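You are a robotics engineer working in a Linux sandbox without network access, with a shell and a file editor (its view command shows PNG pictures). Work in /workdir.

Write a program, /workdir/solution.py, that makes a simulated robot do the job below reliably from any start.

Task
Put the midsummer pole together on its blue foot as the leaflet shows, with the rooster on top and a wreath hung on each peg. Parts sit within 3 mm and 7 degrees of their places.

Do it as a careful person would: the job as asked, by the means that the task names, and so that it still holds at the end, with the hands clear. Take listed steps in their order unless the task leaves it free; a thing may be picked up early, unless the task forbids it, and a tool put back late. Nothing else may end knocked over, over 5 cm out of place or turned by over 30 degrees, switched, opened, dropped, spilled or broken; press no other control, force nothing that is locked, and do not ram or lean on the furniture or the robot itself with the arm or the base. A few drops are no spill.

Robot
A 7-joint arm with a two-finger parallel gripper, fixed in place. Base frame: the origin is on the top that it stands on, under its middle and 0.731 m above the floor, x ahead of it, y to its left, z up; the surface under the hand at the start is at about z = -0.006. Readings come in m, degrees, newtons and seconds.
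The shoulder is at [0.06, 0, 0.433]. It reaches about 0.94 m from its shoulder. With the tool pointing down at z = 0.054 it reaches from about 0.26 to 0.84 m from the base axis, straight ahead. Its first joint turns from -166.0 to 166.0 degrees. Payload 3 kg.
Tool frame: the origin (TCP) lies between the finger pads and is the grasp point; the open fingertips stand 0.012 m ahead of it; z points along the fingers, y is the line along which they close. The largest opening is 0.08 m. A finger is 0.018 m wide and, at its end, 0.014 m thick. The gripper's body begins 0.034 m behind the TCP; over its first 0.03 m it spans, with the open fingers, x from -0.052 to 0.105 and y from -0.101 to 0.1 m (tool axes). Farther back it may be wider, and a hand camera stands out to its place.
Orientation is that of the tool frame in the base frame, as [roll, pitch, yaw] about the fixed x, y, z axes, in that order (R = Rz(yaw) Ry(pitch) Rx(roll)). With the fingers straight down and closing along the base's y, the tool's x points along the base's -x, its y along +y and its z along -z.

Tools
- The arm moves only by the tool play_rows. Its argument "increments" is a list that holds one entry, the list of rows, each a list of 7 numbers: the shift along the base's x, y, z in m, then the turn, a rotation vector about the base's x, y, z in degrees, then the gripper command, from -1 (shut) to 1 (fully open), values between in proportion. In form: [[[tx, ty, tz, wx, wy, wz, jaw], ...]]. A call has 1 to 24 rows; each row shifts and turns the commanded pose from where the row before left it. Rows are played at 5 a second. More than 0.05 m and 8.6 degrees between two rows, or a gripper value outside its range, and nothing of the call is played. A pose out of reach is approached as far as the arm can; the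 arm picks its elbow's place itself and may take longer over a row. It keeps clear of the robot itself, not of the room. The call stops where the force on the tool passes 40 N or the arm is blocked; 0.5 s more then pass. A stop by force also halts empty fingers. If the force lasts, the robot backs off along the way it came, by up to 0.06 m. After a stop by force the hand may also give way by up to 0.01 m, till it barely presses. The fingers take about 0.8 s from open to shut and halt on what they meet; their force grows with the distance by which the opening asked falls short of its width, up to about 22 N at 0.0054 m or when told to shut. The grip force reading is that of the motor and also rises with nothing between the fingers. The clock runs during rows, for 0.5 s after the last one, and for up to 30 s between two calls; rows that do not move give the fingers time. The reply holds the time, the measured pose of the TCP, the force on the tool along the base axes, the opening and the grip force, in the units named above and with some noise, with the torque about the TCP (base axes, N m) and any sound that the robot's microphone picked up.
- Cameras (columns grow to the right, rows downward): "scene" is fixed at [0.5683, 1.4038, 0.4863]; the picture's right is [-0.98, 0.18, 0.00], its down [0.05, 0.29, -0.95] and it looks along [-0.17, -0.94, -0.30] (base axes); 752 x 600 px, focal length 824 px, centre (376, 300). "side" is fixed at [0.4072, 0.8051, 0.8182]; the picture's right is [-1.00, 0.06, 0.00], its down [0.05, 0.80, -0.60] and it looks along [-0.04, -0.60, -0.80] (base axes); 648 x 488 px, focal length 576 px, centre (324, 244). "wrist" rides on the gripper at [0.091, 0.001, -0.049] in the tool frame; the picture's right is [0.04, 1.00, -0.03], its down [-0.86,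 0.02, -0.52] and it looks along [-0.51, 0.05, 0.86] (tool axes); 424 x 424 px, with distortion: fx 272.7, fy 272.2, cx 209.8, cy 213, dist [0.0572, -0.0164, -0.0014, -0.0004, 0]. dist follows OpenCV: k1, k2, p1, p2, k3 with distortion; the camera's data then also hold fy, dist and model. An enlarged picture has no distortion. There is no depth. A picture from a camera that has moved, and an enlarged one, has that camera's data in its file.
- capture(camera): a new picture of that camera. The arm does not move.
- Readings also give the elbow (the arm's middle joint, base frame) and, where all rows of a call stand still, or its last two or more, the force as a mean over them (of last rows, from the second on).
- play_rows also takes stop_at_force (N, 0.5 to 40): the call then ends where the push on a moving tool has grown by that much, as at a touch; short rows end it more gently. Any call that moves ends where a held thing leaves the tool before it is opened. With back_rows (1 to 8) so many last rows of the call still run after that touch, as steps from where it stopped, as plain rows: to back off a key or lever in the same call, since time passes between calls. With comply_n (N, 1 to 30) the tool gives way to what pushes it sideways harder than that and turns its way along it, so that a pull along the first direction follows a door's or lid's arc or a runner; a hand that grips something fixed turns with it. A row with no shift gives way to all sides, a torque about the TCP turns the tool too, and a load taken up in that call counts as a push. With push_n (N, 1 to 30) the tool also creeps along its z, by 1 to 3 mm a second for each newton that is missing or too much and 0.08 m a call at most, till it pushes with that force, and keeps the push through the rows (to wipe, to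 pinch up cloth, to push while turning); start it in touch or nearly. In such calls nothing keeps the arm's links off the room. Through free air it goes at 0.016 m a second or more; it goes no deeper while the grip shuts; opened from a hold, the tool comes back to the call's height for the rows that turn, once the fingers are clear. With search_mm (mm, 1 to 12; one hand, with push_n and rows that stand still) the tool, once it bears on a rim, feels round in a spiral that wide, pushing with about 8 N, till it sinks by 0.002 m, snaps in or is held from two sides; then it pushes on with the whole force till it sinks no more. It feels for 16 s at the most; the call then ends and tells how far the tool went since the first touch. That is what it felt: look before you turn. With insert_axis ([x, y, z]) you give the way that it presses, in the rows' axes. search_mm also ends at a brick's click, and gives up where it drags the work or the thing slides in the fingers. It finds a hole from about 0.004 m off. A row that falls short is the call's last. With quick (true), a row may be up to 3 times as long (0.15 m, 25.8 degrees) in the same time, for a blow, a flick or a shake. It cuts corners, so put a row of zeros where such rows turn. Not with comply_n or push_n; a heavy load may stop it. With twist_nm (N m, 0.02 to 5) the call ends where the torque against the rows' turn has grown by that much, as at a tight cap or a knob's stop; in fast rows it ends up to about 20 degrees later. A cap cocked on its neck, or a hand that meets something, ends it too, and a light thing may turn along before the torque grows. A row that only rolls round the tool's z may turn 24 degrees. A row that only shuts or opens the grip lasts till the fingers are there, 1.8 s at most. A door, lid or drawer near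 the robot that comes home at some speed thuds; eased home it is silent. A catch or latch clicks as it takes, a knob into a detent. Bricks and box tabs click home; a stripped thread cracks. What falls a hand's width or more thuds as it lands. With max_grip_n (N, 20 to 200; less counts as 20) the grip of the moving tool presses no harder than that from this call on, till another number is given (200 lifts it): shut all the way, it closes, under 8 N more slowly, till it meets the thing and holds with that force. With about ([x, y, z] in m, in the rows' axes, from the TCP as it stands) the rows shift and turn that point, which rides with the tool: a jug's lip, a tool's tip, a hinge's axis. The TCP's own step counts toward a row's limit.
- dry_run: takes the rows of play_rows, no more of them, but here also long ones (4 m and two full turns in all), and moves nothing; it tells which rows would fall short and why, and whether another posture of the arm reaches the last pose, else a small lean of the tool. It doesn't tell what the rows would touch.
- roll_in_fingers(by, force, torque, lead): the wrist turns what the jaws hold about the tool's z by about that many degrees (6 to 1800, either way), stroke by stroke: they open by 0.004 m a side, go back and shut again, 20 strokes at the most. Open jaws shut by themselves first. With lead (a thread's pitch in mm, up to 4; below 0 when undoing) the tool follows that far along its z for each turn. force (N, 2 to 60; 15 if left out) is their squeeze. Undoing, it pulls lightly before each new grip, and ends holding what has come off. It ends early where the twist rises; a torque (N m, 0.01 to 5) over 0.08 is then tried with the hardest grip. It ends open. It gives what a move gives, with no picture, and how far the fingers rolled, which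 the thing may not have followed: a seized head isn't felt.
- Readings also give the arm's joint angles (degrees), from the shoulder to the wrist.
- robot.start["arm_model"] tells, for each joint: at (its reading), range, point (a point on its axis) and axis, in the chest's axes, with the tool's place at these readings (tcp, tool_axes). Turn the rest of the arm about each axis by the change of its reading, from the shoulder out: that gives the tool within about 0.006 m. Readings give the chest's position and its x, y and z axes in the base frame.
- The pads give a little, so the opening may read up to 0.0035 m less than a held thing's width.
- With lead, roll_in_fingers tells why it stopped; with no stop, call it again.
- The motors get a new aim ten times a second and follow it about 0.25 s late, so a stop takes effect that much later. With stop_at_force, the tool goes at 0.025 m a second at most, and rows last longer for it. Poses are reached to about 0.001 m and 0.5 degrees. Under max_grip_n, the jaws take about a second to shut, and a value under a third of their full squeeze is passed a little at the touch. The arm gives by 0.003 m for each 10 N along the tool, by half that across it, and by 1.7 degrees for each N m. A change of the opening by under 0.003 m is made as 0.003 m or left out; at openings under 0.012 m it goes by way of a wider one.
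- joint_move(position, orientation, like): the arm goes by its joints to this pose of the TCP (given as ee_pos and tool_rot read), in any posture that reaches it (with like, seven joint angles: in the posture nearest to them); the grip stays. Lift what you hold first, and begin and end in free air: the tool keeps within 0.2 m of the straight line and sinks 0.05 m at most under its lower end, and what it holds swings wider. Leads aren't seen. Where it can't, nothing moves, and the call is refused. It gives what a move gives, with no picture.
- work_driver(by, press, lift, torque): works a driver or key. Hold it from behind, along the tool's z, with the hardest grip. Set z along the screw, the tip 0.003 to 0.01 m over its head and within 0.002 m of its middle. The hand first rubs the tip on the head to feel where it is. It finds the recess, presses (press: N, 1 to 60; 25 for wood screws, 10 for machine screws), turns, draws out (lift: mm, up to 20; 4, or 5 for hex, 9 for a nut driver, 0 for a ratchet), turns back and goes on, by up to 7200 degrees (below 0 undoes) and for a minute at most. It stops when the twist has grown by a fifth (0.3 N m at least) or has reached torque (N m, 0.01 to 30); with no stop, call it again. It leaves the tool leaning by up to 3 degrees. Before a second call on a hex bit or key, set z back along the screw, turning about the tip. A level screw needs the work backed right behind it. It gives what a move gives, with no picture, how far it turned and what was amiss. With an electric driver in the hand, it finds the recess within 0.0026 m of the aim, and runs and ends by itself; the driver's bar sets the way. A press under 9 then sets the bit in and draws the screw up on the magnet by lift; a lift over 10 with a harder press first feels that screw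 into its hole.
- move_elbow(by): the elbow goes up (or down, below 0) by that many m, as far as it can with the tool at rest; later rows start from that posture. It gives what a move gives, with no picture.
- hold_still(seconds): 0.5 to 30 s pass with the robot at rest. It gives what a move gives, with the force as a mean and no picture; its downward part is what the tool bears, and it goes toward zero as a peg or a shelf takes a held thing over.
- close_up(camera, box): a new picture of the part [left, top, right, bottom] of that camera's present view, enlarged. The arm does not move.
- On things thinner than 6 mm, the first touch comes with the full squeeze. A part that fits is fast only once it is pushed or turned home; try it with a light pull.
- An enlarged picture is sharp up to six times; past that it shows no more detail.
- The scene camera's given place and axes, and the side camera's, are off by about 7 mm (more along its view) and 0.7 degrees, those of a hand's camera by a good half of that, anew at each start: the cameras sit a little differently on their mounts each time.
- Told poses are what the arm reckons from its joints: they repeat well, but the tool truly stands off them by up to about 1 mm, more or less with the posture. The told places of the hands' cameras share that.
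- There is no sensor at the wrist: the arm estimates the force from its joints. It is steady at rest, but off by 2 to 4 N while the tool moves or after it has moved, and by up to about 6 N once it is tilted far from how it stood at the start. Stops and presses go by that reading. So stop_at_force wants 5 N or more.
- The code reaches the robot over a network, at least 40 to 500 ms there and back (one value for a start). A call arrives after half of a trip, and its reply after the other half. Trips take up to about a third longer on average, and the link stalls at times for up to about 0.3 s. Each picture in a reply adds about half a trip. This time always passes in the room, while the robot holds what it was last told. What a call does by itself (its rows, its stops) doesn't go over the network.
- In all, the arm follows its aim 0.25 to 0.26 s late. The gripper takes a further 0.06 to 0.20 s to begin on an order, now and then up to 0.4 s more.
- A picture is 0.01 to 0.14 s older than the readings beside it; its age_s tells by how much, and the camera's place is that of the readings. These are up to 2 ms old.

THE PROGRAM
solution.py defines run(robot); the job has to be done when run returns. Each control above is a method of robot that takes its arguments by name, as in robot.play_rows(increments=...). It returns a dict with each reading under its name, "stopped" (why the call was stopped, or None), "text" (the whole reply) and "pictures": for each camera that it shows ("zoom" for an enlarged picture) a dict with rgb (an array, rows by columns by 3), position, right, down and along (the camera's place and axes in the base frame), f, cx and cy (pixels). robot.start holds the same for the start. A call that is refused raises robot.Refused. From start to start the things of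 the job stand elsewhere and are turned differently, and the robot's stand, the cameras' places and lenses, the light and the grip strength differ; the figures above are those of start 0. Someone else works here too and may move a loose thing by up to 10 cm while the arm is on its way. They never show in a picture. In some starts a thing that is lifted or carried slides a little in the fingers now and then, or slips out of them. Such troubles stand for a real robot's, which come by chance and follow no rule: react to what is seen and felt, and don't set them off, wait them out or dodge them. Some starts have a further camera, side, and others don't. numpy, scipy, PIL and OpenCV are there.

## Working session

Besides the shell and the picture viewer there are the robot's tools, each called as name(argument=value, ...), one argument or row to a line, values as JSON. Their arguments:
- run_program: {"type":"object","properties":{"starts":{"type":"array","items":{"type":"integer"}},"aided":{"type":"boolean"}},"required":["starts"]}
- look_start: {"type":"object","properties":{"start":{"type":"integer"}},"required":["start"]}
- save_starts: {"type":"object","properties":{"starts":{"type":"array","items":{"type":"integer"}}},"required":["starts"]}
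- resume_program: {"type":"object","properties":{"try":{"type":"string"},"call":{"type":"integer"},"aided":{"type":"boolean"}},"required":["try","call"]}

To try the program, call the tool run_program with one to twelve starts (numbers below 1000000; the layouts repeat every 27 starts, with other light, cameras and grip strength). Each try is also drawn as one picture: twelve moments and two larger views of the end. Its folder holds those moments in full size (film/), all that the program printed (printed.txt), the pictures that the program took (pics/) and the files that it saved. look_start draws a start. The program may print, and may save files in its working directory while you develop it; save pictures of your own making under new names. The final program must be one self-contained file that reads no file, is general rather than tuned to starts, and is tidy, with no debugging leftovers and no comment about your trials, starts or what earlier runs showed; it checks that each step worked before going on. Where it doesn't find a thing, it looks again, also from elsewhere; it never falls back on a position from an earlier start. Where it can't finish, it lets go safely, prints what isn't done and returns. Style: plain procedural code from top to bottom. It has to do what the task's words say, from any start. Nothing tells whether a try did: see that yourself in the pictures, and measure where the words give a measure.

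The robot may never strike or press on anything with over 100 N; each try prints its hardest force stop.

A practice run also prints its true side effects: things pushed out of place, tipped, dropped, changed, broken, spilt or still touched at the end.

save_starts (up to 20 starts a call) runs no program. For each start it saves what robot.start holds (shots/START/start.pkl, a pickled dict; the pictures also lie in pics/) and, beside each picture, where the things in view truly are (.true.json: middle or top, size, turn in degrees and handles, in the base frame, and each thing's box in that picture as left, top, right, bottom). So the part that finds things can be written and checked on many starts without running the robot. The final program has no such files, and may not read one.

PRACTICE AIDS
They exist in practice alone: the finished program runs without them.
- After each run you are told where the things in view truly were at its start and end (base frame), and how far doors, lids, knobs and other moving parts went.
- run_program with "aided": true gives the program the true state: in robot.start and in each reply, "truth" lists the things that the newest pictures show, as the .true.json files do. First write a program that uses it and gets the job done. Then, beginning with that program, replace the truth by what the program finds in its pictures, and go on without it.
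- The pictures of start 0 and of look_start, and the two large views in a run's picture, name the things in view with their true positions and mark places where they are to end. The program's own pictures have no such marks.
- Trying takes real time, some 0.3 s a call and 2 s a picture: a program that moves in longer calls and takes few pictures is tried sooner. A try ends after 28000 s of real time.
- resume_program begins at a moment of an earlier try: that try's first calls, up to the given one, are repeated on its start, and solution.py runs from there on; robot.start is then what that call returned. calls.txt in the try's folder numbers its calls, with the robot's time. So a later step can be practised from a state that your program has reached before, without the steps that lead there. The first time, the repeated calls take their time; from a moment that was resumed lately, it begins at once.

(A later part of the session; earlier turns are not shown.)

```bash
cd /workdir && cat src/a_geometry.py dev/hooks.py dev/sub.py dev/lg.sh dev/env.py
```

```text
"""Put the midsummer pole together on its foot, step by step as the leaflet shows.

The parts are found by their colours and outlines. Each one is measured closely with the
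hand's camera before it is gripped, again in the hand, and once more where it has been put.
Poses are 4 x 4 matrices in metres; the shapes of the parts are written in millimetres.
"""
from itertools import product

import cv2
import numpy as np
from scipy.spatial import ConvexHull, cKDTree
from scipy.spatial.transform import Rotation

MM = 0.001
UP = np.array([0.0, 0.0, 1.0])


# ---------------------------------------------------------------- poses

def frame(place=(0, 0, 0), turn=(0, 0, 0)):
    """A pose from a place in m and a rotation vector in degrees."""
    pose = np.eye(4)
    pose[:3, :3] = cv2.Rodrigues(np.radians(np.array(turn, float)))[0]
    pose[:3, 3] = place
    return pose


def at(x, y, z):
    return frame(np.array([x, y, z]) * MM)


def about(axis, degrees):
    return frame(turn=np.eye(3)["xyz".index(axis)] * degrees)


def inverse(pose):
    return np.linalg.inv(pose)


def carry(pose, points):
    return np.asarray(points) @ pose[:3, :3].T + pose[:3, 3]


def turned(pose, pivot, turn):
    """A pose turned about a point, by a rotation vector in degrees."""
    return frame(pivot, turn) @ frame(-pivot) @ pose


def turn_between(a, b):
    """The rotation vector (degrees, outer axes) that takes pose a to pose b."""
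    return Rotation.from_matrix(b[:3, :3] @ a[:3, :3].T).as_rotvec(degrees=True)


def apart(a, b):
    """Distance (m) and angle (degrees) between two poses."""
    return np.linalg.norm(a[:3, 3] - b[:3, 3]), np.linalg.norm(turn_between(a, b))


def within(a, b, millimetres, degrees):
    distance, angle = apart(a, b)
    return distance < millimetres * MM and angle < degrees


# ---------------------------------------------------------------- the parts

def block(x, y, z, bevel=0.3):
    corners = np.array(list(product(x, y, z)), float)
    inward = np.sign(corners.mean(0) - corners) * bevel
    return np.vstack([corners + inward * (1 - axis) for axis in np.eye(3)])


def squares(*levels):
    return np.array([(x * side / 2, y * side / 2, z) for side, z in levels
                     for x, y in product((-1, 1), repeat=2)])


def discs(*levels, corners=24):
    angles = np.arange(corners) * 2 * np.pi / corners
    return np.array([(r * np.cos(a), r * np.sin(a), z) for r, z in levels for a in angles])


def slab(outline, thickness):
    return np.array([(x, side * thickness / 2, z) for x, z in outline for side in (-1, 1)])


def around(points, times):
    return [carry(about("z", 360 * k / times), points) for k in range(times)]


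def hoop(radius, tube, z):
    section = discs((tube, 0), corners=12)[:, [0, 2, 1]] + (radius, 0, z)
    piece = np.vstack([section, carry(about("z", 22.5), section)])
    return [("leafy", points) for points in around(piece, 16)]


def solid(paint, points):
    """A convex piece with its bounding planes; a flat one is a mere mark on a face."""
    points = np.array(points, float) * MM
    planes = None
    if np.linalg.matrix_rank(points - points[0], tol=1e-6) == 3:
        planes = np.unique(ConvexHull(points).equations.round(6), axis=0)
    return {"paint": paint, "points": points, "planes": planes}


def thinned(points, spacing):
    return points[np.unique(np.round(points / spacing), axis=0, return_index=True)[1]]


def skin(solids):
    """Points about 3 mm apart all over a part, for the checks of clearance."""
    points = []
    for piece in solids:
        if piece["planes"] is not None:
            for a, b, c in piece["points"][ConvexHull(piece["points"]).simplices]:
                n = int(max(np.linalg.norm(b - a), np.linalg.norm(c - a)) / (3 * MM)) + 1
                u, v = np.triu_indices(n + 1)
                points.append(a + np.outer(u / n, b - a) + np.outer(1 - v / n, c - a))
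    return thinned(np.vstack(points), 3 * MM)


PEG_X, PEG_Z = 64, 7.4
PEG = discs((1.9, -9), (1.9, -28.5))[:, [0, 2, 1]]
PEG_HEAD = discs((3.5, -28.5), (3.5, -31))[:, [0, 2, 1]]
SPOKE = discs((1.4, 10), (1.4, 21), corners=8)[:, [2, 0, 1]] + (0, 0, 4.6)
HUB_STAVE = discs((6.75, 0), (6.75, 14), (10.6, 0), (10.6, 14), corners=16).reshape(4, 16, 3)[:, :2].reshape(8, 3)
TENON_FACE = list(product([4.3], (-4.2, 4.2), (130, 161)))
SPIRE_FACE = list(product([9.05], (-8.8, 8.8), (0.1, 22.7)))
SHAPES = {
    "foot": [("blue", block((-43, 43), (-43, 43), (0, 18), 0.4)),
             ("blue", block((-16, 16), (-16, 16), (17, 40))),
             ("plain", squares((31.7, 40))), ("hole", squares((12.8, 40)))],
    "pole": [("plain", squares((10, 0), (12, 1.5), (12, 28.3))),
             ("leafy", discs((9, 28.3), (9.55, 33), (9.55, 70), (8.8, 75))),
             ("plain", discs((6.15, 75), (6.15, 130))),
             ("plain", squares((8.5, 130), (8.5, 161), (5.9, 163))),
             *[("plain", face) for face in around(TENON_FACE, 4)]],
    "garland": [*hoop(23.9, 4.55, 4.55), *[("green", stave) for stave in around(HUB_STAVE, 16)],
                ("hole", discs((6.7, 14))), *[("wood", spoke) for spoke in around(SPOKE, 4)]],
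    "crossbar": [("green", block((-82.2, 82.2), (-9, 9), (0, 14.8))),
                 ("hole", squares((9.1, 14.8))), ("hole", squares((9.1, 0))),
                 *[("gold", piece + (x, 0, PEG_Z)) for piece in (PEG, PEG_HEAD)
                   for x in (-PEG_X, PEG_X)]],
    "spire": [("green", block((-9, 9), (-9, 9), (0, 22.8))), *[("plain", face) for face in around(SPIRE_FACE, 4)],
              ("leafy", discs((6.5, 22.8), (6.5, 45))), ("green", discs((6.1, 45), (6.1, 49), (5, 50))),
              ("gold", discs((2, 50), (2, 61.5), (1, 63)))],
    "rooster": [("gold", discs((6.1, 0), (6.1, 16))),
                *[("gold", slab(outline, 12)) for outline in (
                    [(-6, 16), (6, 16), (11.9, 20.8), (13.2, 27.3), (-3, 27.3), (-13.1, 25.2), (-11.1, 19.8)],
                    [(3.6, 27), (13.2, 27), (14.3, 33), (14.3, 37), (8.3, 37)],
                    [(7.3, 35), (14.3, 35), (14.3, 40.4), (10.6, 41.1), (7.1, 40.1)],
                    [(14, 32.8), (18.2, 35.2), (14, 37.2)],
                    [(-3, 27), (-7.7, 35.2), (-11.9, 38.5), (-17.6, 38), (-5, 27)],
                    [(-13, 35.6), (-19.6, 31.8), (-7, 26.5), (-5, 27)],
                    [(-14, 32), (-18.8, 25.2), (-5, 25.2)])]],
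    "wreath": hoop(22.1, 4.9, 0),
}
SOLIDS = {kind: [solid(*piece) for piece in pieces] for kind, pieces in SHAPES.items()}
SKIN = {kind: skin(solids) for kind, solids in SOLIDS.items()}
BOARD_HALF, BOARD_THICKNESS = np.array([0.28, 0.11]), 0.006

# The leaflet's steps: what each part goes onto, where it ends on that, and how far it slides on.
SEATS = {
    "pole": ("foot", at(0, 0, 12), 28),
    "garland": ("pole", at(0, 0, 75), 88),
    "crossbar": ("pole", at(0, 0, 130), 33),
    "spire": ("pole", at(0, 0, 145), 18),
    "rooster": ("spire", at(0, 0, 50), 13),
    "first wreath": ("crossbar", at(-PEG_X, -19, PEG_Z - 14.7), 0),
    "second wreath": ("crossbar", at(PEG_X, -19, PEG_Z - 14.7), 0),
}
SHOULDER_OF_POLE = 55  # how far (mm) over its place the garland passes from the tenon to the round shaft
QUARTERS = np.array([about("z", angle) for angle in range(0, 360, 90)])
# The turns that leave each part as it is.
ALIKE = {"foot": QUARTERS, "pole": QUARTERS, "garland": QUARTERS, "spire": QUARTERS,
         "crossbar": QUARTERS[:1], "rooster": QUARTERS[:1],
         "wreath": np.array([about("x", flip) @ about("z", angle) for flip in (0, 180) for angle in range(0, 360, 15)])}
CROSSBAR_FLIP = at(0, 0, 2 * PEG_Z) @ about("y", 180)  # its outline is the same upside down
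# How each part may rest, upright first: its tilt, and the turn about the vertical that repeats it.
RESTS = {
    "foot": [(np.eye(4), 90)],
    "pole": [(np.eye(4), 90), (about("y", 90), 360)],
    "garland": [(np.eye(4), 90)],
    "crossbar": [(np.eye(4), 360), (about("x", -90), 180)],
    "spire": [(np.eye(4), 90), (about("y", 90), 360)],
    "rooster": [(about(*tilt), 360) for tilt in (("x", 0), ("x", 90), ("x", -90), ("y", -63), ("y", 71), ("y", 187))],
    "wreath": [(about("x", 90), 180), (np.eye(4), 1)],
}


def kind_of(name):
    return name.split()[-1]


def skin_of(name, pose):
    return carry(pose, SKIN[kind_of(name)])


def middle_of(name, pose):
    return skin_of(name, pose).mean(0)


import pickle,time
np.set_printoptions(precision=2,suppress=True,linewidth=200)
NAMES={'pole foot':'foot','leafy pole':'pole','spoked garland':'garland','leafy crossbar':'crossbar','pole spire':'spire','gilt rooster':'rooster','flower wreath':'wreath'}
def truepose(t):
    k=NAMES[t['name']]; c=np.array(t['centre'])
    T=frame(c)@about('z',t['yaw'])
    if k=='wreath': return T@about('x',90)
    return T@at(*dict(foot=(0,0,-20),pole=(0,0,-81.5),garland=(0,0,-7),crossbar=(0,11,-7.5),spire=(0,0,-31.5),rooster=(0.7,0,-21))[k])
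def trueposes(things):
    out={};ws=0
    for t in things:
        if t['name'] in NAMES:
            n=NAMES[t['name']]
            if n=='wreath': n=['first','second'][ws]+' wreath'; ws+=1
            out[n]=truepose(t)
    return out
import traceback
D=dict(log=[],w=None,stack=[],truth={},events=[])
def world_copy(w): return {k:(dict(v) if isinstance(v,dict) else list(v) if isinstance(v,list) else v) for k,v in w.items() if k not in('robot','reading')}|{'reading':{k:w['reading'][k] for k in('ee_pos','tool_rot','width','clock','joint angles')}}
def truth_now(w):
    if 'truth' not in w['robot'].start: return {}
    new=trueposes(w['robot'].capture(camera='scene')['truth'])
    if 'first wreath' in new and 'second wreath' not in new: del new['first wreath']
    D['truth'].update(new); return D['truth']
def err(w,n):
    if n not in w['poses']: return 'unknown'
    P=tool_pose(w)@w['grip'] if n==w['held'] else w['poses'][n]; k=kind_of(n)
    c=[T for m,T in D['truth'].items() if kind_of(m)==k]
    if not c: return str(middle_of(n,P)*1000)
    T=min(c,key=lambda T:apart(T,P)[0]); T=min((T@a for a in ALIKE[k]),key=lambda T:apart(T,P)[1])
    return '%s %s'%(((middle_of(n,P)-middle_of(n,T))*1000).round(1),turn_between(T,P).round(1))
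def wrap(fn,after=None,before=None):
    f=globals()[fn]
    def g(w,*a,**k):
        D['w']=w; D['stack'].append(fn+(':'+a[0] if a and isinstance(a[0],str) else '')); t=time.process_time()
        b=before(w,*a) if before else None
        try: r=f(w,*a,**k)
        finally: D['stack'].pop()
        if after: after(w,r,b,time.process_time()-t,*a)
        return r
    globals()[fn]=g
def _tv(w,v,b,t,*a):
    v['id']=len(D['log'])
    D['log'].append({**v,'rgb':cv2.imencode('.jpg',v['rgb'],[1,97,cv2.IMWRITE_JPEG_SAMPLING_FACTOR,0x111111])[1],'tag':'/'.join(D['stack']),'wide':len(a)<2})
wrap('take_view',_tv)
def event(fn):
    def b(w,*a):
        a=[[v['id'] for v in x] if isinstance(x,list) and x and isinstance(x[0],dict) else {c:v['id'] for c,v in x.items()} if isinstance(x,dict) else x for x in a]
        D['events'].append((fn,world_copy(w),a,dict(D['truth']))); return world_copy(w)
    return b
def clk(w): return '[%.0f]'%w['reading']['clock']
def _gb(w,r,b,t):
    truth_now(w); print(clk(w),'bearings',w['cameras'],'fix',w['fixes']['wrist'][:3,3]*1000,turn_between(np.eye(4),w['fixes']['wrist']),'foot',err(w,'foot'),'cpu %.0f'%t)
wrap('get_bearings',_gb)
wrap('calibrate',None,event('calibrate'))
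def _rec(w,r,b,t,*a):
    truth_now(w); print(clk(w),'recognise',r,'cpu %.0f'%t,' '.join(n[:3]+err(w,n).split(']')[0]+']' for n in w['poses']))
wrap('recognise',_rec,event('recognise'))
def _loc(w,r,b,t,n,*a):
    truth_now(w); print(clk(w),'locate',n,err(w,n),D['sh'],'up %.2f low %.1f'%(w['poses'][n][2,2],1000*(skin_of(n,w['poses'][n])[:,2].min()-w['ground'])),'cpu %.0f'%t)
wrap('locate',_loc)
def _rf(w,r,b,t,*a): D['sh']=r[1]
wrap('refit',_rf,event('refit')); wrap('fit_loose',_rf,event('fit_loose'))
def _la(w,r,b,t,n,*a):
    if D['sh'].min()<0.55: print(clk(w),'  again',err(w,n),D['sh'])
wrap('look_again',_la)
def desc(T): return 'h%d t%d'%((np.degrees(np.arctan2(T[0,1],-T[1,1]))-np.degrees(np.arctan2(T[1,3],T[0,3]-0.06)))%360, np.round(np.degrees(np.arctan2(T[2,0],-T[2,2]))))
def _pg(w,r,b,t,n,*a):
    if 'choose_facing' not in D['stack'] and 'plan_shift:'+n not in D['stack']: print(clk(w),'  plan %.1f'%r['cost'],*((desc(r['take']),desc(r['put']),(inverse(w['poses'][n])@r['take'])[:3,3]*1000) if 'take' in r else ()),'cpu %.0f'%t)
wrap('plan_grip',_pg); wrap('choose_facing',lambda w,r,b,t:print('facing cpu %.0f'%t))
wrap('plan_shift',lambda w,r,b,t,n:print(clk(w),'  shift %.1f'%r['cost'],desc(r['take']) if 'take' in r else '','cpu %.0f'%t))
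wrap('plan_regrip',lambda w,r,b,t,n:print(clk(w),'  regrip',desc(w['poses'][n]@r[0]),r[0][:3,3]*1000,'cpu %.0f'%t))
DROP=[]
def _pk(w,r,b,t,n,*a):
    truth_now(w); print(clk(w),'  picked, width %.1f'%(1000*w['held width']),err(w,n))
    if n in DROP:
        DROP.remove(n); rng=np.random.default_rng(int(w['reading']['clock']*1000))
        to=w['poses']['foot'][:3,3]-tool_pose(w)[:3,3]; to[2]=0
        for _ in range(10):
            T=frame(to*rng.uniform(0,0.3)+np.r_[rng.normal(0,0.015,2),rng.uniform(0,0.06)])@tool_pose(w)@frame(turn=rng.normal(0,12,3))
            if posture(w,T) is not None and room(w,T,posture(w,T),obstacles(w))>0.01: travel(w,T); break
        print('DROP',n); w['held']=None; set_opening(w,w['held width']+0.025); w['held']=n; set_opening(w,0); print('did not fall')
wrap('pick',_pk)
def r1(v): return str(np.round(v,1)+0).replace('  ',' ')
def _fs(w,r,b,t,*a): D['ss']=' st%s%s'%(r1(D['x'][:10]),r[1])
wrap('fit_stack',_fs); wrap('sight_stack',None,event('sight_stack'))
_fo=fit_outline
def fit_outline(*a):
    r=_fo(*a); D.setdefault('fo',[]).append(r[1]); D['x']=r[0]; return r
def _sg(w,r,b,t,n,views):
    g0,g1=b['grip'],w['grip']; print(clk(w),'  e%d'%(len(D['events'])-1),'grip',r1((g1[:3,3]-g0[:3,3])*1000),r1(turn_between(g0,g1)),len(D['fo']),max(D['fo'],key=np.mean),D.pop('ss',''),'at',r1((inverse(seat_of(w,n))@tool_pose(w)@g1)[:3,3]*1000))
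wrap('sight_grip',_sg,lambda w,*a:(D.update(fo=[]),event('sight_grip')(w,*a))[1])
def _in(w,r,b,t,n,*a):
    tr=truth_now(w); print(clk(w),'  e%d'%(len(D['events'])-1),'inspect',n,'err',err(w,n),' '.join('%s%s'%(m[:2],sh)+('%.1f/%.0f'%misplacement(w,m)+'/p%.1f'%off_plumb(w,m) if m!='foot' else '') for m,sh in r.items()))
    if tr: print('      true:',' '.join('%s%s%d'%(m[:2],((inverse(frame(tr['foot'][:3,3]-w['poses']['foot'][:3,3])@w['poses']['foot'])@tr[m])[:3,3]*1000).round(0).astype(int),turn_between(w['poses']['foot']@RESTS[kind_of(m)][0][0],tr[m])[2]) for m in tr if m!='foot' and (kind_of(m)==kind_of(n) or n=='second wreath')))
wrap('inspect',_in,event('inspect')); wrap('line_up')
def _note(w,r):
    if np.linalg.norm(r['force'])>14 or (r['stopped'] and 'changed' not in r['stopped'] and 'left the' not in r['stopped']): print('FORCE',r['clock'],'/'.join(D['stack']),[f.name for f in traceback.extract_stack()[-9:-3] if f.name!='g'],w['held'],r['force'],r['stopped'])
    for k in r:
        if 'sound' in k or 'heard' in k: print('     SOUND',r['clock'],r[k])
    if r['stopped']: print('     stop',r['clock'],r['stopped'][:18] if 'changed' in r['stopped'] else r['stopped'],r['force'],r1((inverse(seat_of(w,w['held']))@pose_read(r)@w['grip'])[:3,3]*1000) if w['held'] else '')
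wrap('note',None,_note)
_run=run
def run(robot):
    if 'truth' in robot.start: D['truth']=trueposes(robot.start['truth'])
    import io,contextlib,sys
    out=io.StringIO()
    with contextlib.redirect_stdout(out):
        try: _run(robot)
        except Exception: traceback.print_exc(file=sys.stdout)
    open('out.txt','w').write(out.getvalue())
    print('\n'.join(l for l in out.getvalue().splitlines() if (l[0] not in '[ ' and not l.startswith('facing')) or 'SOUND' in l))
    pickle.dump((D['log'],D['events']),open('log.pkl','wb'))
def sub(f,a,b,n=1):
    s=open(f).read(); assert s.count(a)==n,(f,a,s.count(a)); open(f,'w').write(s.replace(a,b))
A,B,C,L,E,P,G=['src/'+f+'.py' for f in 'a_geometry b_vision c_arm d_look e_survey f_plan g_work'.split()]; H='dev/hooks.py'
# usage: lg.sh run pattern [n]
sed -n "/$2/,\$p" runs/$1/out.txt | sed 's/ st\[[^]]*\]//; s/ga\[.*ro\[[^]]*\][^ ]*//; s/foo\[.*roo\[[^]]*\]//; s/cpu [0-9]*//; s/Trying again/T/; s/  */ /g' | cut -c1-150 | head -${3:-40}
import glob
for f in sorted(glob.glob('/workdir/src/*.py')): exec(compile(open(f).read(),f,'exec'))
import pickle,time,sys
from show import mont
np.set_printoptions(precision=2,suppress=True,linewidth=200)
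def draw(view,kind,pose,im=None,k=2,col=(255,0,0)):
    s=outline(view,kind,pose,view.get('others',[]))
    if im is None: im=cv2.resize(view['rgb'],None,fx=k,fy=k,interpolation=cv2.INTER_CUBIC)
    for p in pixels(view,carry(pose,s[:,:3])): cv2.circle(im,tuple((((p+0.5)*k-0.5)*16).astype(int)),24,col,-1,cv2.LINE_AA,4)
    return im
import json,os
NAMES={'pole foot':'foot','leafy pole':'pole','spoked garland':'garland','leafy crossbar':'crossbar','pole spire':'spire','gilt rooster':'rooster','flower wreath':'wreath'}
def truepose(t):
    k=NAMES[t['name']]; c=np.array(t['centre'])
    T=frame(c)@about('z',t['yaw'])
    if k=='wreath': return T@about('x',90)
    return T@at(*dict(foot=(0,0,-20),pole=(0,0,-81.5),garland=(0,0,-7),crossbar=(0,11,-7.5),spire=(0,0,-31.5),rooster=(0.7,0,-21))[k])
def trueposes(things):
    out={};ws=0
    for t in things:
        if t['name'] in NAMES:
            n=NAMES[t['name']]
            if n=='wreath': n=['first','second'][ws]+' wreath'; ws+=1
            out[n]=truepose(t)
    return out
def shot(s):
    st=pickle.load(open(f'shots/{s}/start.pkl','rb'))
    best={}
    for c in ('scene','side'):
        p=trueposes(json.load(open(f'shots/{s}/pics/000_{c}.true.json'))['things'])
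        if len(p)>len(best): best=p
    return st,best
class Fake:
    class Refused(Exception): pass
    def __init__(s,st): s.start=st; s.T=pose_read(st); s.q=np.array(st['joint angles'],float); s.width=0.08; s.clock=0; s.n=0
    def read(s):
        s.clock+=1
        return {'ee_pos':s.T[:3,3].copy(),'tool_rot':Rotation.from_matrix(s.T[:3,:3]).as_euler('xyz',degrees=True),'joint angles':s.q.copy(),'width':s.width,'stopped':None,'clock':s.clock,'force':[0,0,0]}
    def joint_move(s,position,orientation,like):
        s.T=pose_read({'ee_pos':position,'tool_rot':orientation}); s.q=np.array(like); s.n+=1; return s.read()
def fake_world(s,poses=None):
    st,tr=shot(s); r=Fake(st); tr=poses or tr
    w=dict(robot=r,reading=st,opening=0.08,held=None,grip=None,clutter=np.zeros((0,3)),poses=tr,ground=tr['foot'][2,3],mount=inverse(pose_read(st))@told_pose(st['pictures']['wrist']),fixes={c:np.eye(4) for c in st['pictures']})
    w.update({'leaflet':np.zeros((0,3)),'tray':np.zeros((0,3)),'touched':np.zeros((0,3)),'stack':['foot'],'failed grips':[],'fittings':np.zeros((0,3)),'chance':np.random.default_rng(0)})
    P=np.array([p[:2,3] for p in tr.values()]); m=P.mean(0); u=np.linalg.svd(P-m)[2][0]; q=(P-m)@u; w['strip']=(m+u*q.min(),m+u*q.max())
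    return w
def put(w,T):
    r=w['robot']; r.T=T; r.q=posture(w,T); w['reading']=r.read()
def load(d):
    log,ev=pickle.load(open(glob.glob('runs/'+d+'/log.pkl')[0],'rb'))
    for v in log: v['rgb']=cv2.imdecode(v['rgb'],1)
    for e in ev:
        for k in ('leaflet','touched'): e[1].setdefault(k,np.zeros((0,3)))
        e[1].setdefault('decoys',[]); e[1].setdefault('tray',e[1].get('clutter'))
    return log,ev
def overlay(w,v):
    im=None
    for n in w['poses']:
        P=v['tool']@w['grip'] if n==w['held'] else w['poses'][n]
        im=draw(with_others(w,v,n),kind_of(n),eye(w,v)@P,im,col=(255,0,0) if n in w.get('stack',w.get('mounted')) else (255,0,255))
    return im
```

```bash
cd /workdir && cat src/f_plan.py
```

```text
# ---------------------------------------------------------------- choosing grips

# Where a part may be gripped: a frame whose y is the line of closing, the width (mm), a reluctance.
GRIPS = {
    "pole": [(at(0, 0, 143), 8.5, 0)] + [(about("z", angle) @ at(0, 0, z), width, 4) for angle in (0, 30, 60)
                                        for z, width in ((112, 12), (88, 12), (60, 18))],
    "garland": [(about("z", angle) @ at(0, 0, 4.5), 55, 0) for angle in range(0, 90, 18)],
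    "crossbar": [(at(x, 0, 10), 18, abs(x) / 10) for x in (0, -20, 20, -36, 36)]
    + [(at(x, 0, 7.5) @ about("x", 90), 15, 4) for x in (-45, -22, 22, 45)],
    "spire": [(about("z", angle) @ at(0, 0, 36), 12, 0) for angle in (0, 30, 60)] + [(at(0, 0, 14), 18, 0)],
    "rooster": [(at(0, 0, 24), 12, 0), (at(10, 0, 32), 12, 2), (at(-12, 0, 31), 12, 2),
                (at(0, 0, 7) @ about("z", 90), 12, 8), (at(-0.6, 0, 31) @ about("y", -7) @ about("z", 90), 37.5, 8)],
    "wreath": [(at(22.1, 0, 0) @ about("x", 90), 9, 0), (at(22.1, 0, 0) @ about("z", 90), 9, 16), (np.eye(4), 53, 2)],
}
# Where on the pads the part may lie, and a reluctance.
BITES = [(at(0, 0, 4), 0), (at(0, 0, 8.5), 1), (at(-6, 0, 9.5), 2)]
AWKWARD = 50  # the highest cost of a grip that is still tried


def released(width):
    """The opening at which a part of that width is let go."""
    return width + (0.014 if width > 0.04 else 0.007)


def holds_of(kind):
    """The poses of the tool, in a part's frame, at which only the pads touch it."""
    holds = []
    turns = [about("y", angle) @ about("z", flip) for angle, flip in product(range(0, 360, 15), (0, 180))]
    for (place, width, reluctance), (bite, extra), turn in product(GRIPS[kind], BITES, turns):
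        hold = place @ turn @ inverse(bite)
        fingers, body = hand_gaps(hold, width * MM, SKIN[kind])
        if fingers > -1.2 * MM and body > 4 * MM:
            holds.append((hold, width * MM, reluctance + extra))
    return holds


HOLDS = {kind: holds_of(kind) for kind in GRIPS}


def seat_of(w, name):
    """The frame of the place where a part belongs."""
    parent, place, _ = SEATS[name]
    return w["poses"][parent] @ place


def way_in(name):
    """The part's poses, in the frame of its seat, from just clear of it to where it is let go."""
    depth = SEATS[name][2]
    stages = [(0, 0, depth + 5), (0, 0, depth / 2), (0, 0, 0)] if depth else [(0, -23, 6), (0, 0, 6), (0, 0, 0.8)]
    return [at(*stage) @ RESTS[kind_of(name)][0][0] for stage in stages]


def clear_of_seat(name):
    return (at(0, 0, 15) if SEATS[name][2] else at(0, -15, 0)) @ way_in(name)[0]


def strain(w, stages, points, dread):
    """How awkward it is for the hand to pass through these poses and openings; infinite if it can't."""
    cost = 0
    for tool, opening in stages:
        fingers, body = hand_gaps(tool, opening, points)
        if fingers < 0.8 * MM or body < 3 * MM:
            return np.inf
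        cost = max(cost, dread * max(0, 1 - fingers / 0.0065, 1 - body / 0.015) ** 2)
    postures = [posture(w, tool) for tool, _ in (stages[0], stages[-2], stages[-1])]
    if any(joints is None for joints in postures) or np.ptp(postures, axis=0).max() > 45:
        return np.inf
    gap = min(forearm_gap(w, joints, points) for joints in postures)
    failed = sum(max(0, 1 - np.dot(apart(stages[0][0], tried), (25, 1 / 60))) for tried in w["failed grips"])
    return np.inf if gap < 0.004 else cost + max(0, 5 * (1 - gap / 0.02)) + 15 * failed


def lean_cost(tool):
    return 5 * (1 + tool[2, 2]) + 3 * abs(tool[2, 1])


def cheapest(options, full_cost, limit):
    """The best of (rough cost, tool) options under a limit; the full cost adds to the rough one."""
    best = (np.inf, None)
    for rough, tool in options:
        if rough >= min(best[0], limit):
            break
        best = min(best, (rough + full_cost(tool), tool), key=lambda entry: entry[0])
    return best


def ways_to_take(w, name, hold, width, floor):
    tools = w["poses"][name] @ ALIKE[kind_of(name)] @ hold
    heights = hand_heights(tools, width) - floor
    fit = (tools[:, 2, 2] < -0.45) & (heights[:, :FINGERS].min(1) > 0.4 * MM) & (heights[:, FINGERS:].min(1) > 6 * MM)
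    return sorted([(lean_cost(tool), tool) for tool in tools[fit]], key=lambda entry: entry[0])


def ways_to_put(w, name, hold):
    scene = np.array(w["robot"].start["pictures"]["scene"]["along"])
    tools = seat_of(w, name) @ way_in(name)[-1] @ ALIKE[kind_of(name)] @ hold
    options = [(lean_cost(tool) + 0.5 * abs(tool[:3, 0] @ scene), tool) for tool in tools if tool[2, 2] < 0.1]
    return sorted(options, key=lambda entry: entry[0])


def makeshift_puts(w, name, hold):
    """The rooster's pin is round: it can go on facing any way, and be turned with a second grip."""
    spins = range(30, 360, 30) if name == "rooster" else []
    return [(cost + 15, tool) for spin in spins for cost, tool in ways_to_put(w, name, about("z", spin) @ hold)]


def opening_for(tool, width, points):
    """How wide to open for a grip: less so where a neighbour stands close."""
    return width + np.clip(hand_gaps(tool, width, points)[0], 0.006, 0.014)


def strain_of_taking(w, tool, width, points, upward=UP):
    opening = opening_for(tool, width, points)
    crowded = np.clip(0.5 - min(hand_gaps(tool, opening, w["fittings"])) / 0.008, 0, 1)
    stages = [(frame(upward * rise) @ tool, opening) for rise in (0, 0.025, 0.05)]
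    return 10 * crowded + 50 * overreach(w, tool) + strain(w, stages, points, 6)


def strain_of_putting(w, name, tool, width, points):
    if min(hand_gaps(tool, released(width), points[:300])) < 0 \
            or hand_heights(tool, width).min() < w["ground"] + 0.025:
        return np.inf
    seat, way = seat_of(w, name), way_in(name)
    leaving = [(tool @ at(0, 0, -back), released(width)) for back in (0, 20, 45)]
    coming = [(seat @ stage @ inverse(seat @ way[-1]) @ tool, width) for stage in (way[1], way[0], clear_of_seat(name))]
    return 30 * overreach(w, tool) + strain(w, [*leaving[:2], *coming, leaving[2]], points, 20)


def nearest_first(points, pose):
    distances = np.linalg.norm(points - pose[:3, 3], axis=1)
    return points[np.argsort(distances)][:np.sum(distances < 0.33)]


def plan_grip(w, name, limit=AWKWARD):
    """The handiest grip with which a part can be both taken and put on."""
    here, there = (nearest_first(obstacles(w, but=name), pose) for pose in (w["poses"][name], seat_of(w, name)))
    floor, rough = skin_of(name, w["poses"][name])[:, 2].min(), []
    for hold, width, reluctance in HOLDS[kind_of(name)]:
        taking = ways_to_take(w, name, hold, width, floor)
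        putting = ways_to_put(w, name, hold) + makeshift_puts(w, name, hold) if taking else []
        if putting:
            rough.append((reluctance + taking[0][0] + putting[0][0], reluctance, width, taking, putting))
    best = {"cost": np.inf}
    for bound, reluctance, width, taking, putting in sorted(rough, key=lambda entry: entry[0]):
        if bound >= limit:
            break
        put_cost, put = cheapest(putting, lambda tool: strain_of_putting(w, name, tool, width, there),
                                 limit - reluctance - taking[0][0])
        take_cost, take = cheapest(taking, lambda tool: strain_of_taking(w, tool, width, here),
                                   limit - reluctance - put_cost)
        if reluctance + take_cost + put_cost < limit:
            limit = reluctance + take_cost + put_cost
            best = {"cost": limit, "take": take, "put": put, "width": width, "upward": UP}
    return best


def plan_regrip(w, name):
    """The surest handy hold, and its width, on a part that is on its seat."""
    seat, pose = seat_of(w, name) @ way_in(name)[-1], w["poses"][name]
    points = nearest_first(obstacles(w, but=name), seat)
    options = sorted([(3 * reluctance + lean, (inverse(seat) @ tool, width))
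                      for hold, width, reluctance in HOLDS[kind_of(name)]
                      for lean, tool in ways_to_put(w, name, hold)], key=lambda entry: entry[0])

    def full_cost(grip):
        stages = [(pose @ grip[0] @ at(0, 0, -back), grip[1] + 0.01) for back in (0, 20, 45)]
        return strain_of_putting(w, name, seat @ grip[0], grip[1], points) + strain(w, stages, points, 6)

    cost, grip = cheapest(options, full_cost, np.inf)
    if cost == np.inf:
        raise Trouble(f"there is no way to grip the {name} again")
    return grip


def pinches(name, pose):
    """Rough grips that would lift a part, however it may turn between the pads, and their costs."""
    points, places = skin_of(name, pose), np.unique([place[:3, 3] for place, _, _ in GRIPS[kind_of(name)]], axis=0)
    places = np.vstack(around(places, 8)) if kind_of(name) == "wreath" else places
    places = carry(pose, thinned(places, 0.008))
    for place, heading, tilt, roll in product(places, range(0, 360, 15), (-22, -12, 0, 15, 30, 45), (0, -15, 15)):
        tool = frame(place) @ pointing(heading, tilt) @ about("x", roll) @ at(0, 0, -4)
        x, y, z = carry(inverse(tool), points).T
        between, central = (y[(np.abs(x) < half) & (z < 0.014) & (np.abs(y) < 0.032)] for half in (0.01, 0.004))
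        if len(central) and np.ptp(between) < 0.06:
            width, taper = np.ptp(between), np.ptp(between) - np.ptp(central)
            tool = tool @ frame((0, between.min() + width / 2, 0))
            rise = max(0, points[:, 2].min() + MM - hand_heights(tool, width + 0.014).min())
            if rise < 8 * MM:
                yield lean_cost(tool) + 200 * width + 2500 * taper + 500 * rise, frame(UP * rise) @ tool, width


def square_grips(w, name):
    """Grips that would lift a part without turning it, as a wreath needs in its slot, and their costs."""
    floor = skin_of(name, w["poses"][name])[:, 2].min()
    for hold, width, reluctance in HOLDS[kind_of(name)]:
        for lean, tool in ways_to_take(w, name, hold, width, floor):
            yield reluctance + lean, tool, width


def ways_to_pinch(w, name, points):
    """The best pinches, each with the way up from it: straight, or along the tool from under the crossbar."""
    pose, options = w["poses"][name], []
    in_slot = kind_of(name) == "wreath" and abs(pose[2, 2]) < 0.15
    for cost, tool, width in square_grips(w, name) if in_slot else pinches(name, pose):
        for upward, reluctance in ((UP, 0), (tool[:3, 2] / tool[2, 2], 10)):
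            strained = strain_of_taking(w, tool, width, points, upward)
            options.append((cost + reluctance + strained, (tool, width, upward)))
            if strained < np.inf:
                break
    return sorted(options, key=lambda entry: entry[0])[:40]


def laid_flat(w, name, pose):
    """How a part will rest on the board once it no longer leans on anything."""
    up = max([(pose @ inverse(tilt @ turn))[:3, 2] for tilt, _ in RESTS[kind_of(name)]
              for turn in ALIKE[kind_of(name)]], key=lambda up: up[2])
    pose = turned(pose, middle_of(name, pose), np.degrees(np.arcsin(np.cross(up, UP))))
    return frame(UP * (w["ground"] - skin_of(name, pose)[:, 2].min())) @ pose


def free_spots(w, taken):
    """The roomiest place within easy reach on each half of the board."""
    for side in (-1, 1):
        spots = carry(w["board"], np.array(list(product(range(60, 241, 20), range(-70, 71, 20), [0]))) * side * MM)
        yield spots[np.min([3 * taken.query(spots[:, :2])[0], np.linalg.norm(spots - w["poses"]["foot"][:3, 3], axis=1),
                            0.38 - np.abs(np.linalg.norm(spots[:, :2] - SHOULDER, axis=1) - 0.5)], axis=0).argmax()]


def plan_shift(w, name):
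    """A pinch with which a part can be set down on a free spot, turned so that it can be put on from there."""
    pose, points = w["poses"][name], thinned(obstacles(w, but=name), 4 * MM)
    taken = cKDTree(np.vstack([points, w["fittings"]])[:, :2])
    base = np.r_[middle_of(name, pose)[:2], skin_of(name, pose)[:, 2].min()]
    options, best = ways_to_pinch(w, name, points), {"cost": np.inf}
    for spot, angle in product(free_spots(w, taken), range(0, 360, 30)):
        shift = frame(spot, UP * angle) @ frame(-base)
        laid = laid_flat(w, name, shift @ pose)
        cost, grip = cheapest(options, lambda grip: strain_of_taking(w, shift @ grip[0], grip[1], points), best["cost"])
        cost += AWKWARD * max(0, 1 - taken.query(skin_of(name, laid)[:, :2])[0].min() / 0.02)
        if cost < best["cost"]:
            shifted = {**w, "poses": {**w["poses"], name: laid}}
            cost += min(plan_grip(shifted, name, min(best["cost"] - cost, AWKWARD))["cost"], 2 * AWKWARD)
            if cost < best["cost"]:
                best = {"cost": cost, "take": grip[0], "width": grip[1], "upward": grip[2], "shift": shift}
    return best


def rehearse(w, limit):
    """How awkward the steps would be that depend on which way the pegs face."""
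    w, total = {**w, "poses": dict(w["poses"])}, 0
    for name in SEATS:
        if name in w["poses"] and name not in w["stack"]:
            total += min(plan_grip(w, name, min(limit - total, AWKWARD))["cost"], 2 * AWKWARD)
        w["poses"][name] = seat_of(w, name) @ way_in(name)[-1]
    return total


def choose_facing(w):
    """The foot's four sides are alike: let the pegs face the one that is handiest to work at."""
    foot, least = w["poses"]["foot"], np.inf
    for pose in sorted(foot @ QUARTERS, key=lambda pose: -pose[:2, 1] @ (foot[:2, 3] - SHOULDER)):
        cost = rehearse({**w, "poses": {**w["poses"], "foot": pose}}, least)
        if cost < least:
            least = cost
            move_stack(w, pose @ inverse(w["poses"]["foot"]))
```

```bash
cd /workdir && cat src/c_arm.py
```

```text
# ---------------------------------------------------------------- the arm: reach and clearance

SHOULDER = np.array([0.06, 0.0])
STAND = solid("plain", block((-205, 160), (-135, 230), (65, 103)))
STAND_POINTS = np.array([(x, y, z) for x in np.linspace(-205, 160, 25) for y in np.linspace(-135, 230, 25)
                         for z in (65, 103)]) * MM
SAFE_HEIGHT = 0.33
FINGER = np.array([[(-9, 9), (0, 14.5), (-6, 12)], [(-9, 9), (5, 20), (-14, -6)], [(-11, 11), (8, 26), (-34, -14)]])
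HAND = np.array([[(-21, 21), (-102, 102), (-105, -34)], [(-53, -20), (-20, 20), (-85, -43)],
                 [(72, 112), (-20, 20), (-88, -43)], [(20, 80), (-8, 8), (-100, -70)],
                 [(-46, 85), (-88, 105), (-148, -100)], [(-47, 47), (-47, 47), (-280, -148)]])
FINGERS = 2 * len(FINGER)


def hand_boxes(opening):
    """The hand as boxes (mm, tool frame), the fingers first."""
    finger = FINGER + np.array([[0], [opening / MM / 2], [0]])
    return np.vstack([finger, np.sort(finger * [[1], [-1], [1]]), HAND])


def box_distances(boxes, points):
    """The least distance (m) of each box to points that are given in the boxes' frame."""
    boxes, points = boxes.astype(np.float32), np.ascontiguousarray(points.T / MM, np.float32)
    x, y, z = (np.maximum(boxes[:, axis, :1] - points[axis], points[axis] - boxes[:, axis, 1:]) for axis in range(3))
    outside = np.sqrt(np.maximum(x, 0) ** 2 + np.maximum(y, 0) ** 2 + np.maximum(z, 0) ** 2)
    return (outside + np.minimum(np.maximum(np.maximum(x, y), z), 0)).min(1, initial=100.0) * MM


def arm_chain(w, joints):
    """The tool's pose, and a point and the axis of each joint, at these joint angles."""
    model = w["robot"].start["arm_model"]
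    pose, points, axes = frame(w["robot"].start["chest position"]), [], []
    for axis, point, change in zip(np.array(model["axis"]), model["point"], joints - model["at"]):
        points.append(carry(pose, point))
        axes.append(pose[:3, :3] @ axis)
        turn = frame(turn=axis * change)
        turn[:3, 3] = point - turn[:3, :3] @ point
        pose = pose @ turn
    tool = frame(model["tcp"])
    tool[:3, :3] = np.transpose(model["tool_axes"])
    return pose @ tool, np.array(points), np.array(axes)


def posture(w, pose, caution=1.0):
    """Joint angles that reach a pose from above, clear of the desk, or None; caution scales the reserve."""
    limits = np.array(w["robot"].start["arm_model"]["range"])
    wrist = carry(pose, (0, 0, -0.21))[:2] - SHOULDER
    too_low = pose[2, 2] > 0.18 or hand_heights(pose, 0)[FINGERS:].min() < w["ground"] - 0.003
    if too_low or np.linalg.norm(wrist) < 0.205 + 0.03 * caution:
        return None
    azimuth = np.degrees(np.arctan2(wrist[1], wrist[0]))
    heading = np.degrees(np.arctan2(pose[0, 1] + pose[1, 0], pose[0, 0] - pose[1, 1]))
    middle = limits[6].mean()
    joints = np.array([azimuth, 20, 0, 135, 0, 25, (azimuth - heading - middle) % 360 - 180 + middle])
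    freedom = np.array([1, 1, 0.1, 1, 1, 1, 1])
    for _ in range(25):
        tool, points, axes = arm_chain(w, joints)
        error = np.r_[pose[:3, 3] - tool[:3, 3], 0.3 * np.radians(turn_between(tool, pose))]
        if np.linalg.norm(error) < 3e-4:
            spare = np.minimum(joints - limits[:, 0], limits[:, 1] - joints)
            roomy = np.all(spare > caution * np.array([8, 8, 8, 3, 8, 6, 10])) and joints[3] > 15 + 20 * caution
            return joints if roomy else None
        slopes = np.vstack([np.cross(axes, tool[:3, 3] - points).T, 0.3 * axes.T]) * freedom
        change = np.degrees(freedom * (slopes.T @ np.linalg.solve(slopes @ slopes.T + 1e-4 * np.eye(6), error)))
        joints = joints + change * min(1, 25 / np.abs(change).max())
    return None


def obstacles(w, but=None):
    """Points on everything known that the hand must not touch."""
    return np.vstack([STAND_POINTS, w["leaflet"], w["tray"], w["touched"], *[
        skin_of(name, pose) for name, pose in w["poses"].items() if name not in (but, w["held"])]])


def hand_gaps(tool, opening, points):
    """The room left by the points round the fingers, and round the rest of the hand."""
    gaps = box_distances(hand_boxes(opening), carry(inverse(tool), points))
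    return gaps[:FINGERS].min(), gaps[FINGERS:].min()


def hand_corners(tool):
    return carry(tool, HAND[:, range(3), list(product((0, 1), repeat=3))].reshape(-1, 3) * MM)


def hand_heights(tools, opening):
    """How high the lowest corner of each of the hand's boxes is, at one pose of the tool or many."""
    return (hand_boxes(opening) * MM * tools[..., None, 2, :3, None]).min(-1).sum(-1) + tools[..., None, 2, 3]


def forearm_gap(w, joints, points):
    """The room left by the points round the wrist and forearm, taken as a row of balls."""
    _, places, axes = arm_chain(w, joints)
    wrist, back, aside = places[5], -axes[4], axes[5]
    balls = [(wrist, 0.058), (wrist + 0.04 * aside, 0.058), (wrist + 0.08 * aside, 0.056),
             (wrist + 0.09 * aside + 0.07 * back, 0.04), (wrist + 0.08 * aside + 0.13 * back, 0.04),
             (wrist + 0.05 * aside + 0.18 * back, 0.056), (wrist + 0.23 * back, 0.065)]
    return min(np.linalg.norm(points - middle, axis=1).min() - radius for middle, radius in balls)


def off_strip(w, points):
    """How far points lie beside the middle of the strip where the parts are."""
    a, b = w["strip"]
    along = np.clip((points[:, :2] - a) @ (b - a) / ((b - a) @ (b - a) + 1e-9), 0, 1)
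    return np.linalg.norm(points[:, :2] - a - along[:, None] * (b - a), axis=1)


def overreach(w, tool):
    """How deep the hand dips into the unchecked room beside that strip."""
    points = hand_corners(tool)
    return max(0.0, (np.minimum(3.5 * (off_strip(w, points) - 0.15), 0.29) - (points[:, 2] - w["ground"])).max())


def room(w, tool, joints, points):
    """The least room round the hand, the forearm and what is held."""
    gap = min(*hand_gaps(tool, w["reading"]["width"], points), forearm_gap(w, joints, points),
              hand_heights(tool, w["reading"]["width"]).min() - w["ground"] - 0.015)
    if w["held"]:
        pose, shape = tool @ w["grip"], SKIN[kind_of(w["held"])]
        bounds = np.c_[shape.min(0), shape.max(0)][None] / MM
        gap = min(gap, box_distances(bounds, carry(inverse(pose), points))[0],
                  carry(pose, shape)[:, 2].min() - w["ground"] - 0.015)
    return gap


# ---------------------------------------------------------------- moving

class Trouble(Exception):
    """A step did not work out."""


class FootMoved(Trouble):
    """The foot was not seen where it stood before."""


def pose_read(reading):
    pose = frame(reading["ee_pos"])
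    pose[:3, :3] = Rotation.from_euler("xyz", reading["tool_rot"], degrees=True).as_matrix()
    return pose


def tool_pose(w):
    return pose_read(w["reading"])


def note(w, reading):
    """Keep the newest readings. If the held part is gone, free the fingers of whatever they shut on instead."""
    w["reading"] = reading
    if w["held"] and (reading["width"] < 0.5 * w["held width"] or "left the tool" in str(reading["stopped"])):
        name, w["held"] = w["held"], None
        del w["poses"][name]
        set_opening(w, w["held width"] + 0.007)
        glide(w, above(w, tool_pose(w), tool_pose(w)[2, 3] + 0.05), 0.01)
        raise Trouble(f"the {name} slipped out of the fingers")


def play(w, steps, **options):
    """Play rows of shift and turn with the present grip; returns why they stopped, if they did."""
    rows = [[*map(float, step), w["opening"] / 0.04 - 1] for step in steps]
    for first in range(0, len(rows), 24):
        note(w, w["robot"].play_rows(increments=[rows[first:first + 24]], **options))
        if w["reading"]["stopped"]:
            break
    return w["reading"]["stopped"]


def rows_between(start, goal, stride):
    whole = np.r_[goal[:3, 3] - start[:3, 3], turn_between(start, goal)]
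    count = int(max(np.linalg.norm(whole[:3]) / stride, np.linalg.norm(whole[3:]) / 6)) + 1
    return [whole / count] * count


def glide(w, goal, stride=0.015, **options):
    """Move the tool straight to a pose."""
    return play(w, rows_between(tool_pose(w), goal, stride) + [np.zeros(6)], **options)


def creep(w, goal):
    """Move gently to a pose; tells whether it got there. It takes two stops at one place to be sure of a touch."""
    for attempt in range(5):
        before = tool_pose(w)
        if not glide(w, goal, 0.004, stop_at_force=7):
            return True
        if attempt and within(before, tool_pose(w), 2, 2):
            break
    return False


def set_opening(w, opening, **options):
    w["opening"] = float(np.clip(opening, 0, 0.08))
    play(w, np.zeros((2, 6)), **options)


def shut(w):
    """Shut the fingers softly, so that they don't strike the part, and then squeeze."""
    for force in (20, 200):
        set_opening(w, 0, max_grip_n=force)


def above(w, pose, height):
    """A reachable pose at that height over the given one, shifted or rolled if need be."""
    outward = np.r_[pose[:2, 3] - SHOULDER, 0]
    for shift, roll in product((0, 0.03, -0.03, 0.06, -0.06, 0.1, -0.1, 0.15, 0.2), (0, 25, -25)):
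        way = outward / np.linalg.norm(outward) * shift + UP * max(0, height - pose[2, 3])
        high = frame(way) @ pose @ about("z", roll)
        if posture(w, high) is not None:
            return high
    return pose


def leg_is_clear(w, leg, points, ends, margin):
    """Whether the arm keeps a margin between two postures; near its tight ends less will do."""
    steps = int((np.abs(leg[1] - leg[0]) / (2, 2, 3, 2, 6, 6, 8)).max()) + 3
    for joints in np.linspace(*leg, steps)[1:]:
        tool = arm_chain(w, joints)[0]
        wanted = min(margin, *[gap - 0.004 + 0.1 * apart(tool, pose)[0] for pose, gap, _ in ends])
        if room(w, tool, joints, points) < wanted or overreach(w, tool) > max(dip for _, _, dip in ends) + 0.03:
            return False
    return True


def route_to(w, goal):
    """Poses and postures that lead to a pose over whatever stands in the way; none if there is no way."""
    points = thinned(obstacles(w), 6 * MM)
    stops = [(tool_pose(w), np.array(w["reading"]["joint angles"], float)), (goal, posture(w, goal, 0.2))]
    if stops[1][1] is None:
        return []
    ends = [(pose, room(w, pose, joints, points), overreach(w, pose)) for pose, joints in stops]
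    if leg_is_clear(w, (stops[0][1], stops[1][1]), points, ends, 0.03):
        return stops[1:]
    trees, chance = [[[stop]] for stop in stops], w["chance"]
    for turn, height, side in product(range(30), (0.14, 0.22, SAFE_HEIGHT, SAFE_HEIGHT + 0.1, 0, 0.09), (0, 1)):
        path = trees[side][chance.integers(len(trees[side])) if turn % 2 else 0]
        (pose, joints), margin = path[-1], max(0.008, 0.03 - 0.003 * turn)
        x, y, angle = chance.normal(0, (0.04, 0.04, 20)) * (turn > 0)
        via = above(w, frame((x, y, 0)) @ turned(pose, pose[:3, 3], UP * angle), height)
        path = path + [(via, posture(w, via))]
        if path[-1][1] is not None and leg_is_clear(w, (joints, path[-1][1]), points, ends, margin):
            trees[side].append(path)
            for other in trees[1 - side][:6]:
                if leg_is_clear(w, (path[-1][1], other[-1][1]), points, ends, margin):
                    return other[1:] + path[::-1] if side else path[1:] + other[::-1]
    return []


def travel(w, goal, wary=False):
    """Go to a pose by the joints, in steps so short that the arm keeps to the checked way."""
    route = route_to(w, goal)
    if not route:
        raise Trouble("there is no clear way")
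    for pose, end in route:
        start = np.array(w["reading"]["joint angles"], float)
        steps = int((np.abs(end - start) / (18, 18, 20, 18, 30, 30, 40)).max()) + 1
        stops = [(arm_chain(w, joints)[0], joints) for joints in np.linspace(start, end, steps + 1)[1:-1]]
        for tool, joints in stops + [(pose, end)]:
            if overreach(w, tool) > max(0.02 if wary else 0.1, overreach(w, tool_pose(w)) - 0.02):
                feel_way(w, tool)
            swing(w, tool, joints)


def feel_way(w, goal):
    """Go slowly into unchecked room; if stopped twice at one place, back off and mark that as taken."""
    start, stops = tool_pose(w), []
    while len(stops) < 2 or (len(stops) < 6 and not within(*stops[-2:], 6, 3)):
        if not play(w, np.repeat(rows_between(tool_pose(w), goal, 0.01), 2, axis=0) / 2, stop_at_force=9):
            return
        stops.append(tool_pose(w))
    corners = hand_corners(stops[-1])
    aside = off_strip(w, corners)
    outermost = corners[aside > aside.max() - 0.03]
    w["touched"] = np.vstack([w["touched"], *[outermost + UP * rise for rise in np.arange(-0.1, 0.05, 0.02)]])
    glide(w, start)
    raise Trouble("the hand touched something beside the board")


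def swing(w, pose, joints):
    if np.abs(joints - w["reading"]["joint angles"]).max() < 8 and within(tool_pose(w), pose, 1, 1):
        return
    angles = Rotation.from_matrix(pose[:3, :3]).as_euler("xyz", degrees=True)
    try:
        note(w, w["robot"].joint_move(position=pose[:3, 3].tolist(), orientation=angles.tolist(), like=joints.tolist()))
    except w["robot"].Refused:
        glide(w, pose, 0.025)
    if w["reading"]["stopped"] or apart(tool_pose(w), pose)[0] > 0.01:
        raise Trouble(f"a move fell short ({w['reading']['stopped']})")
```

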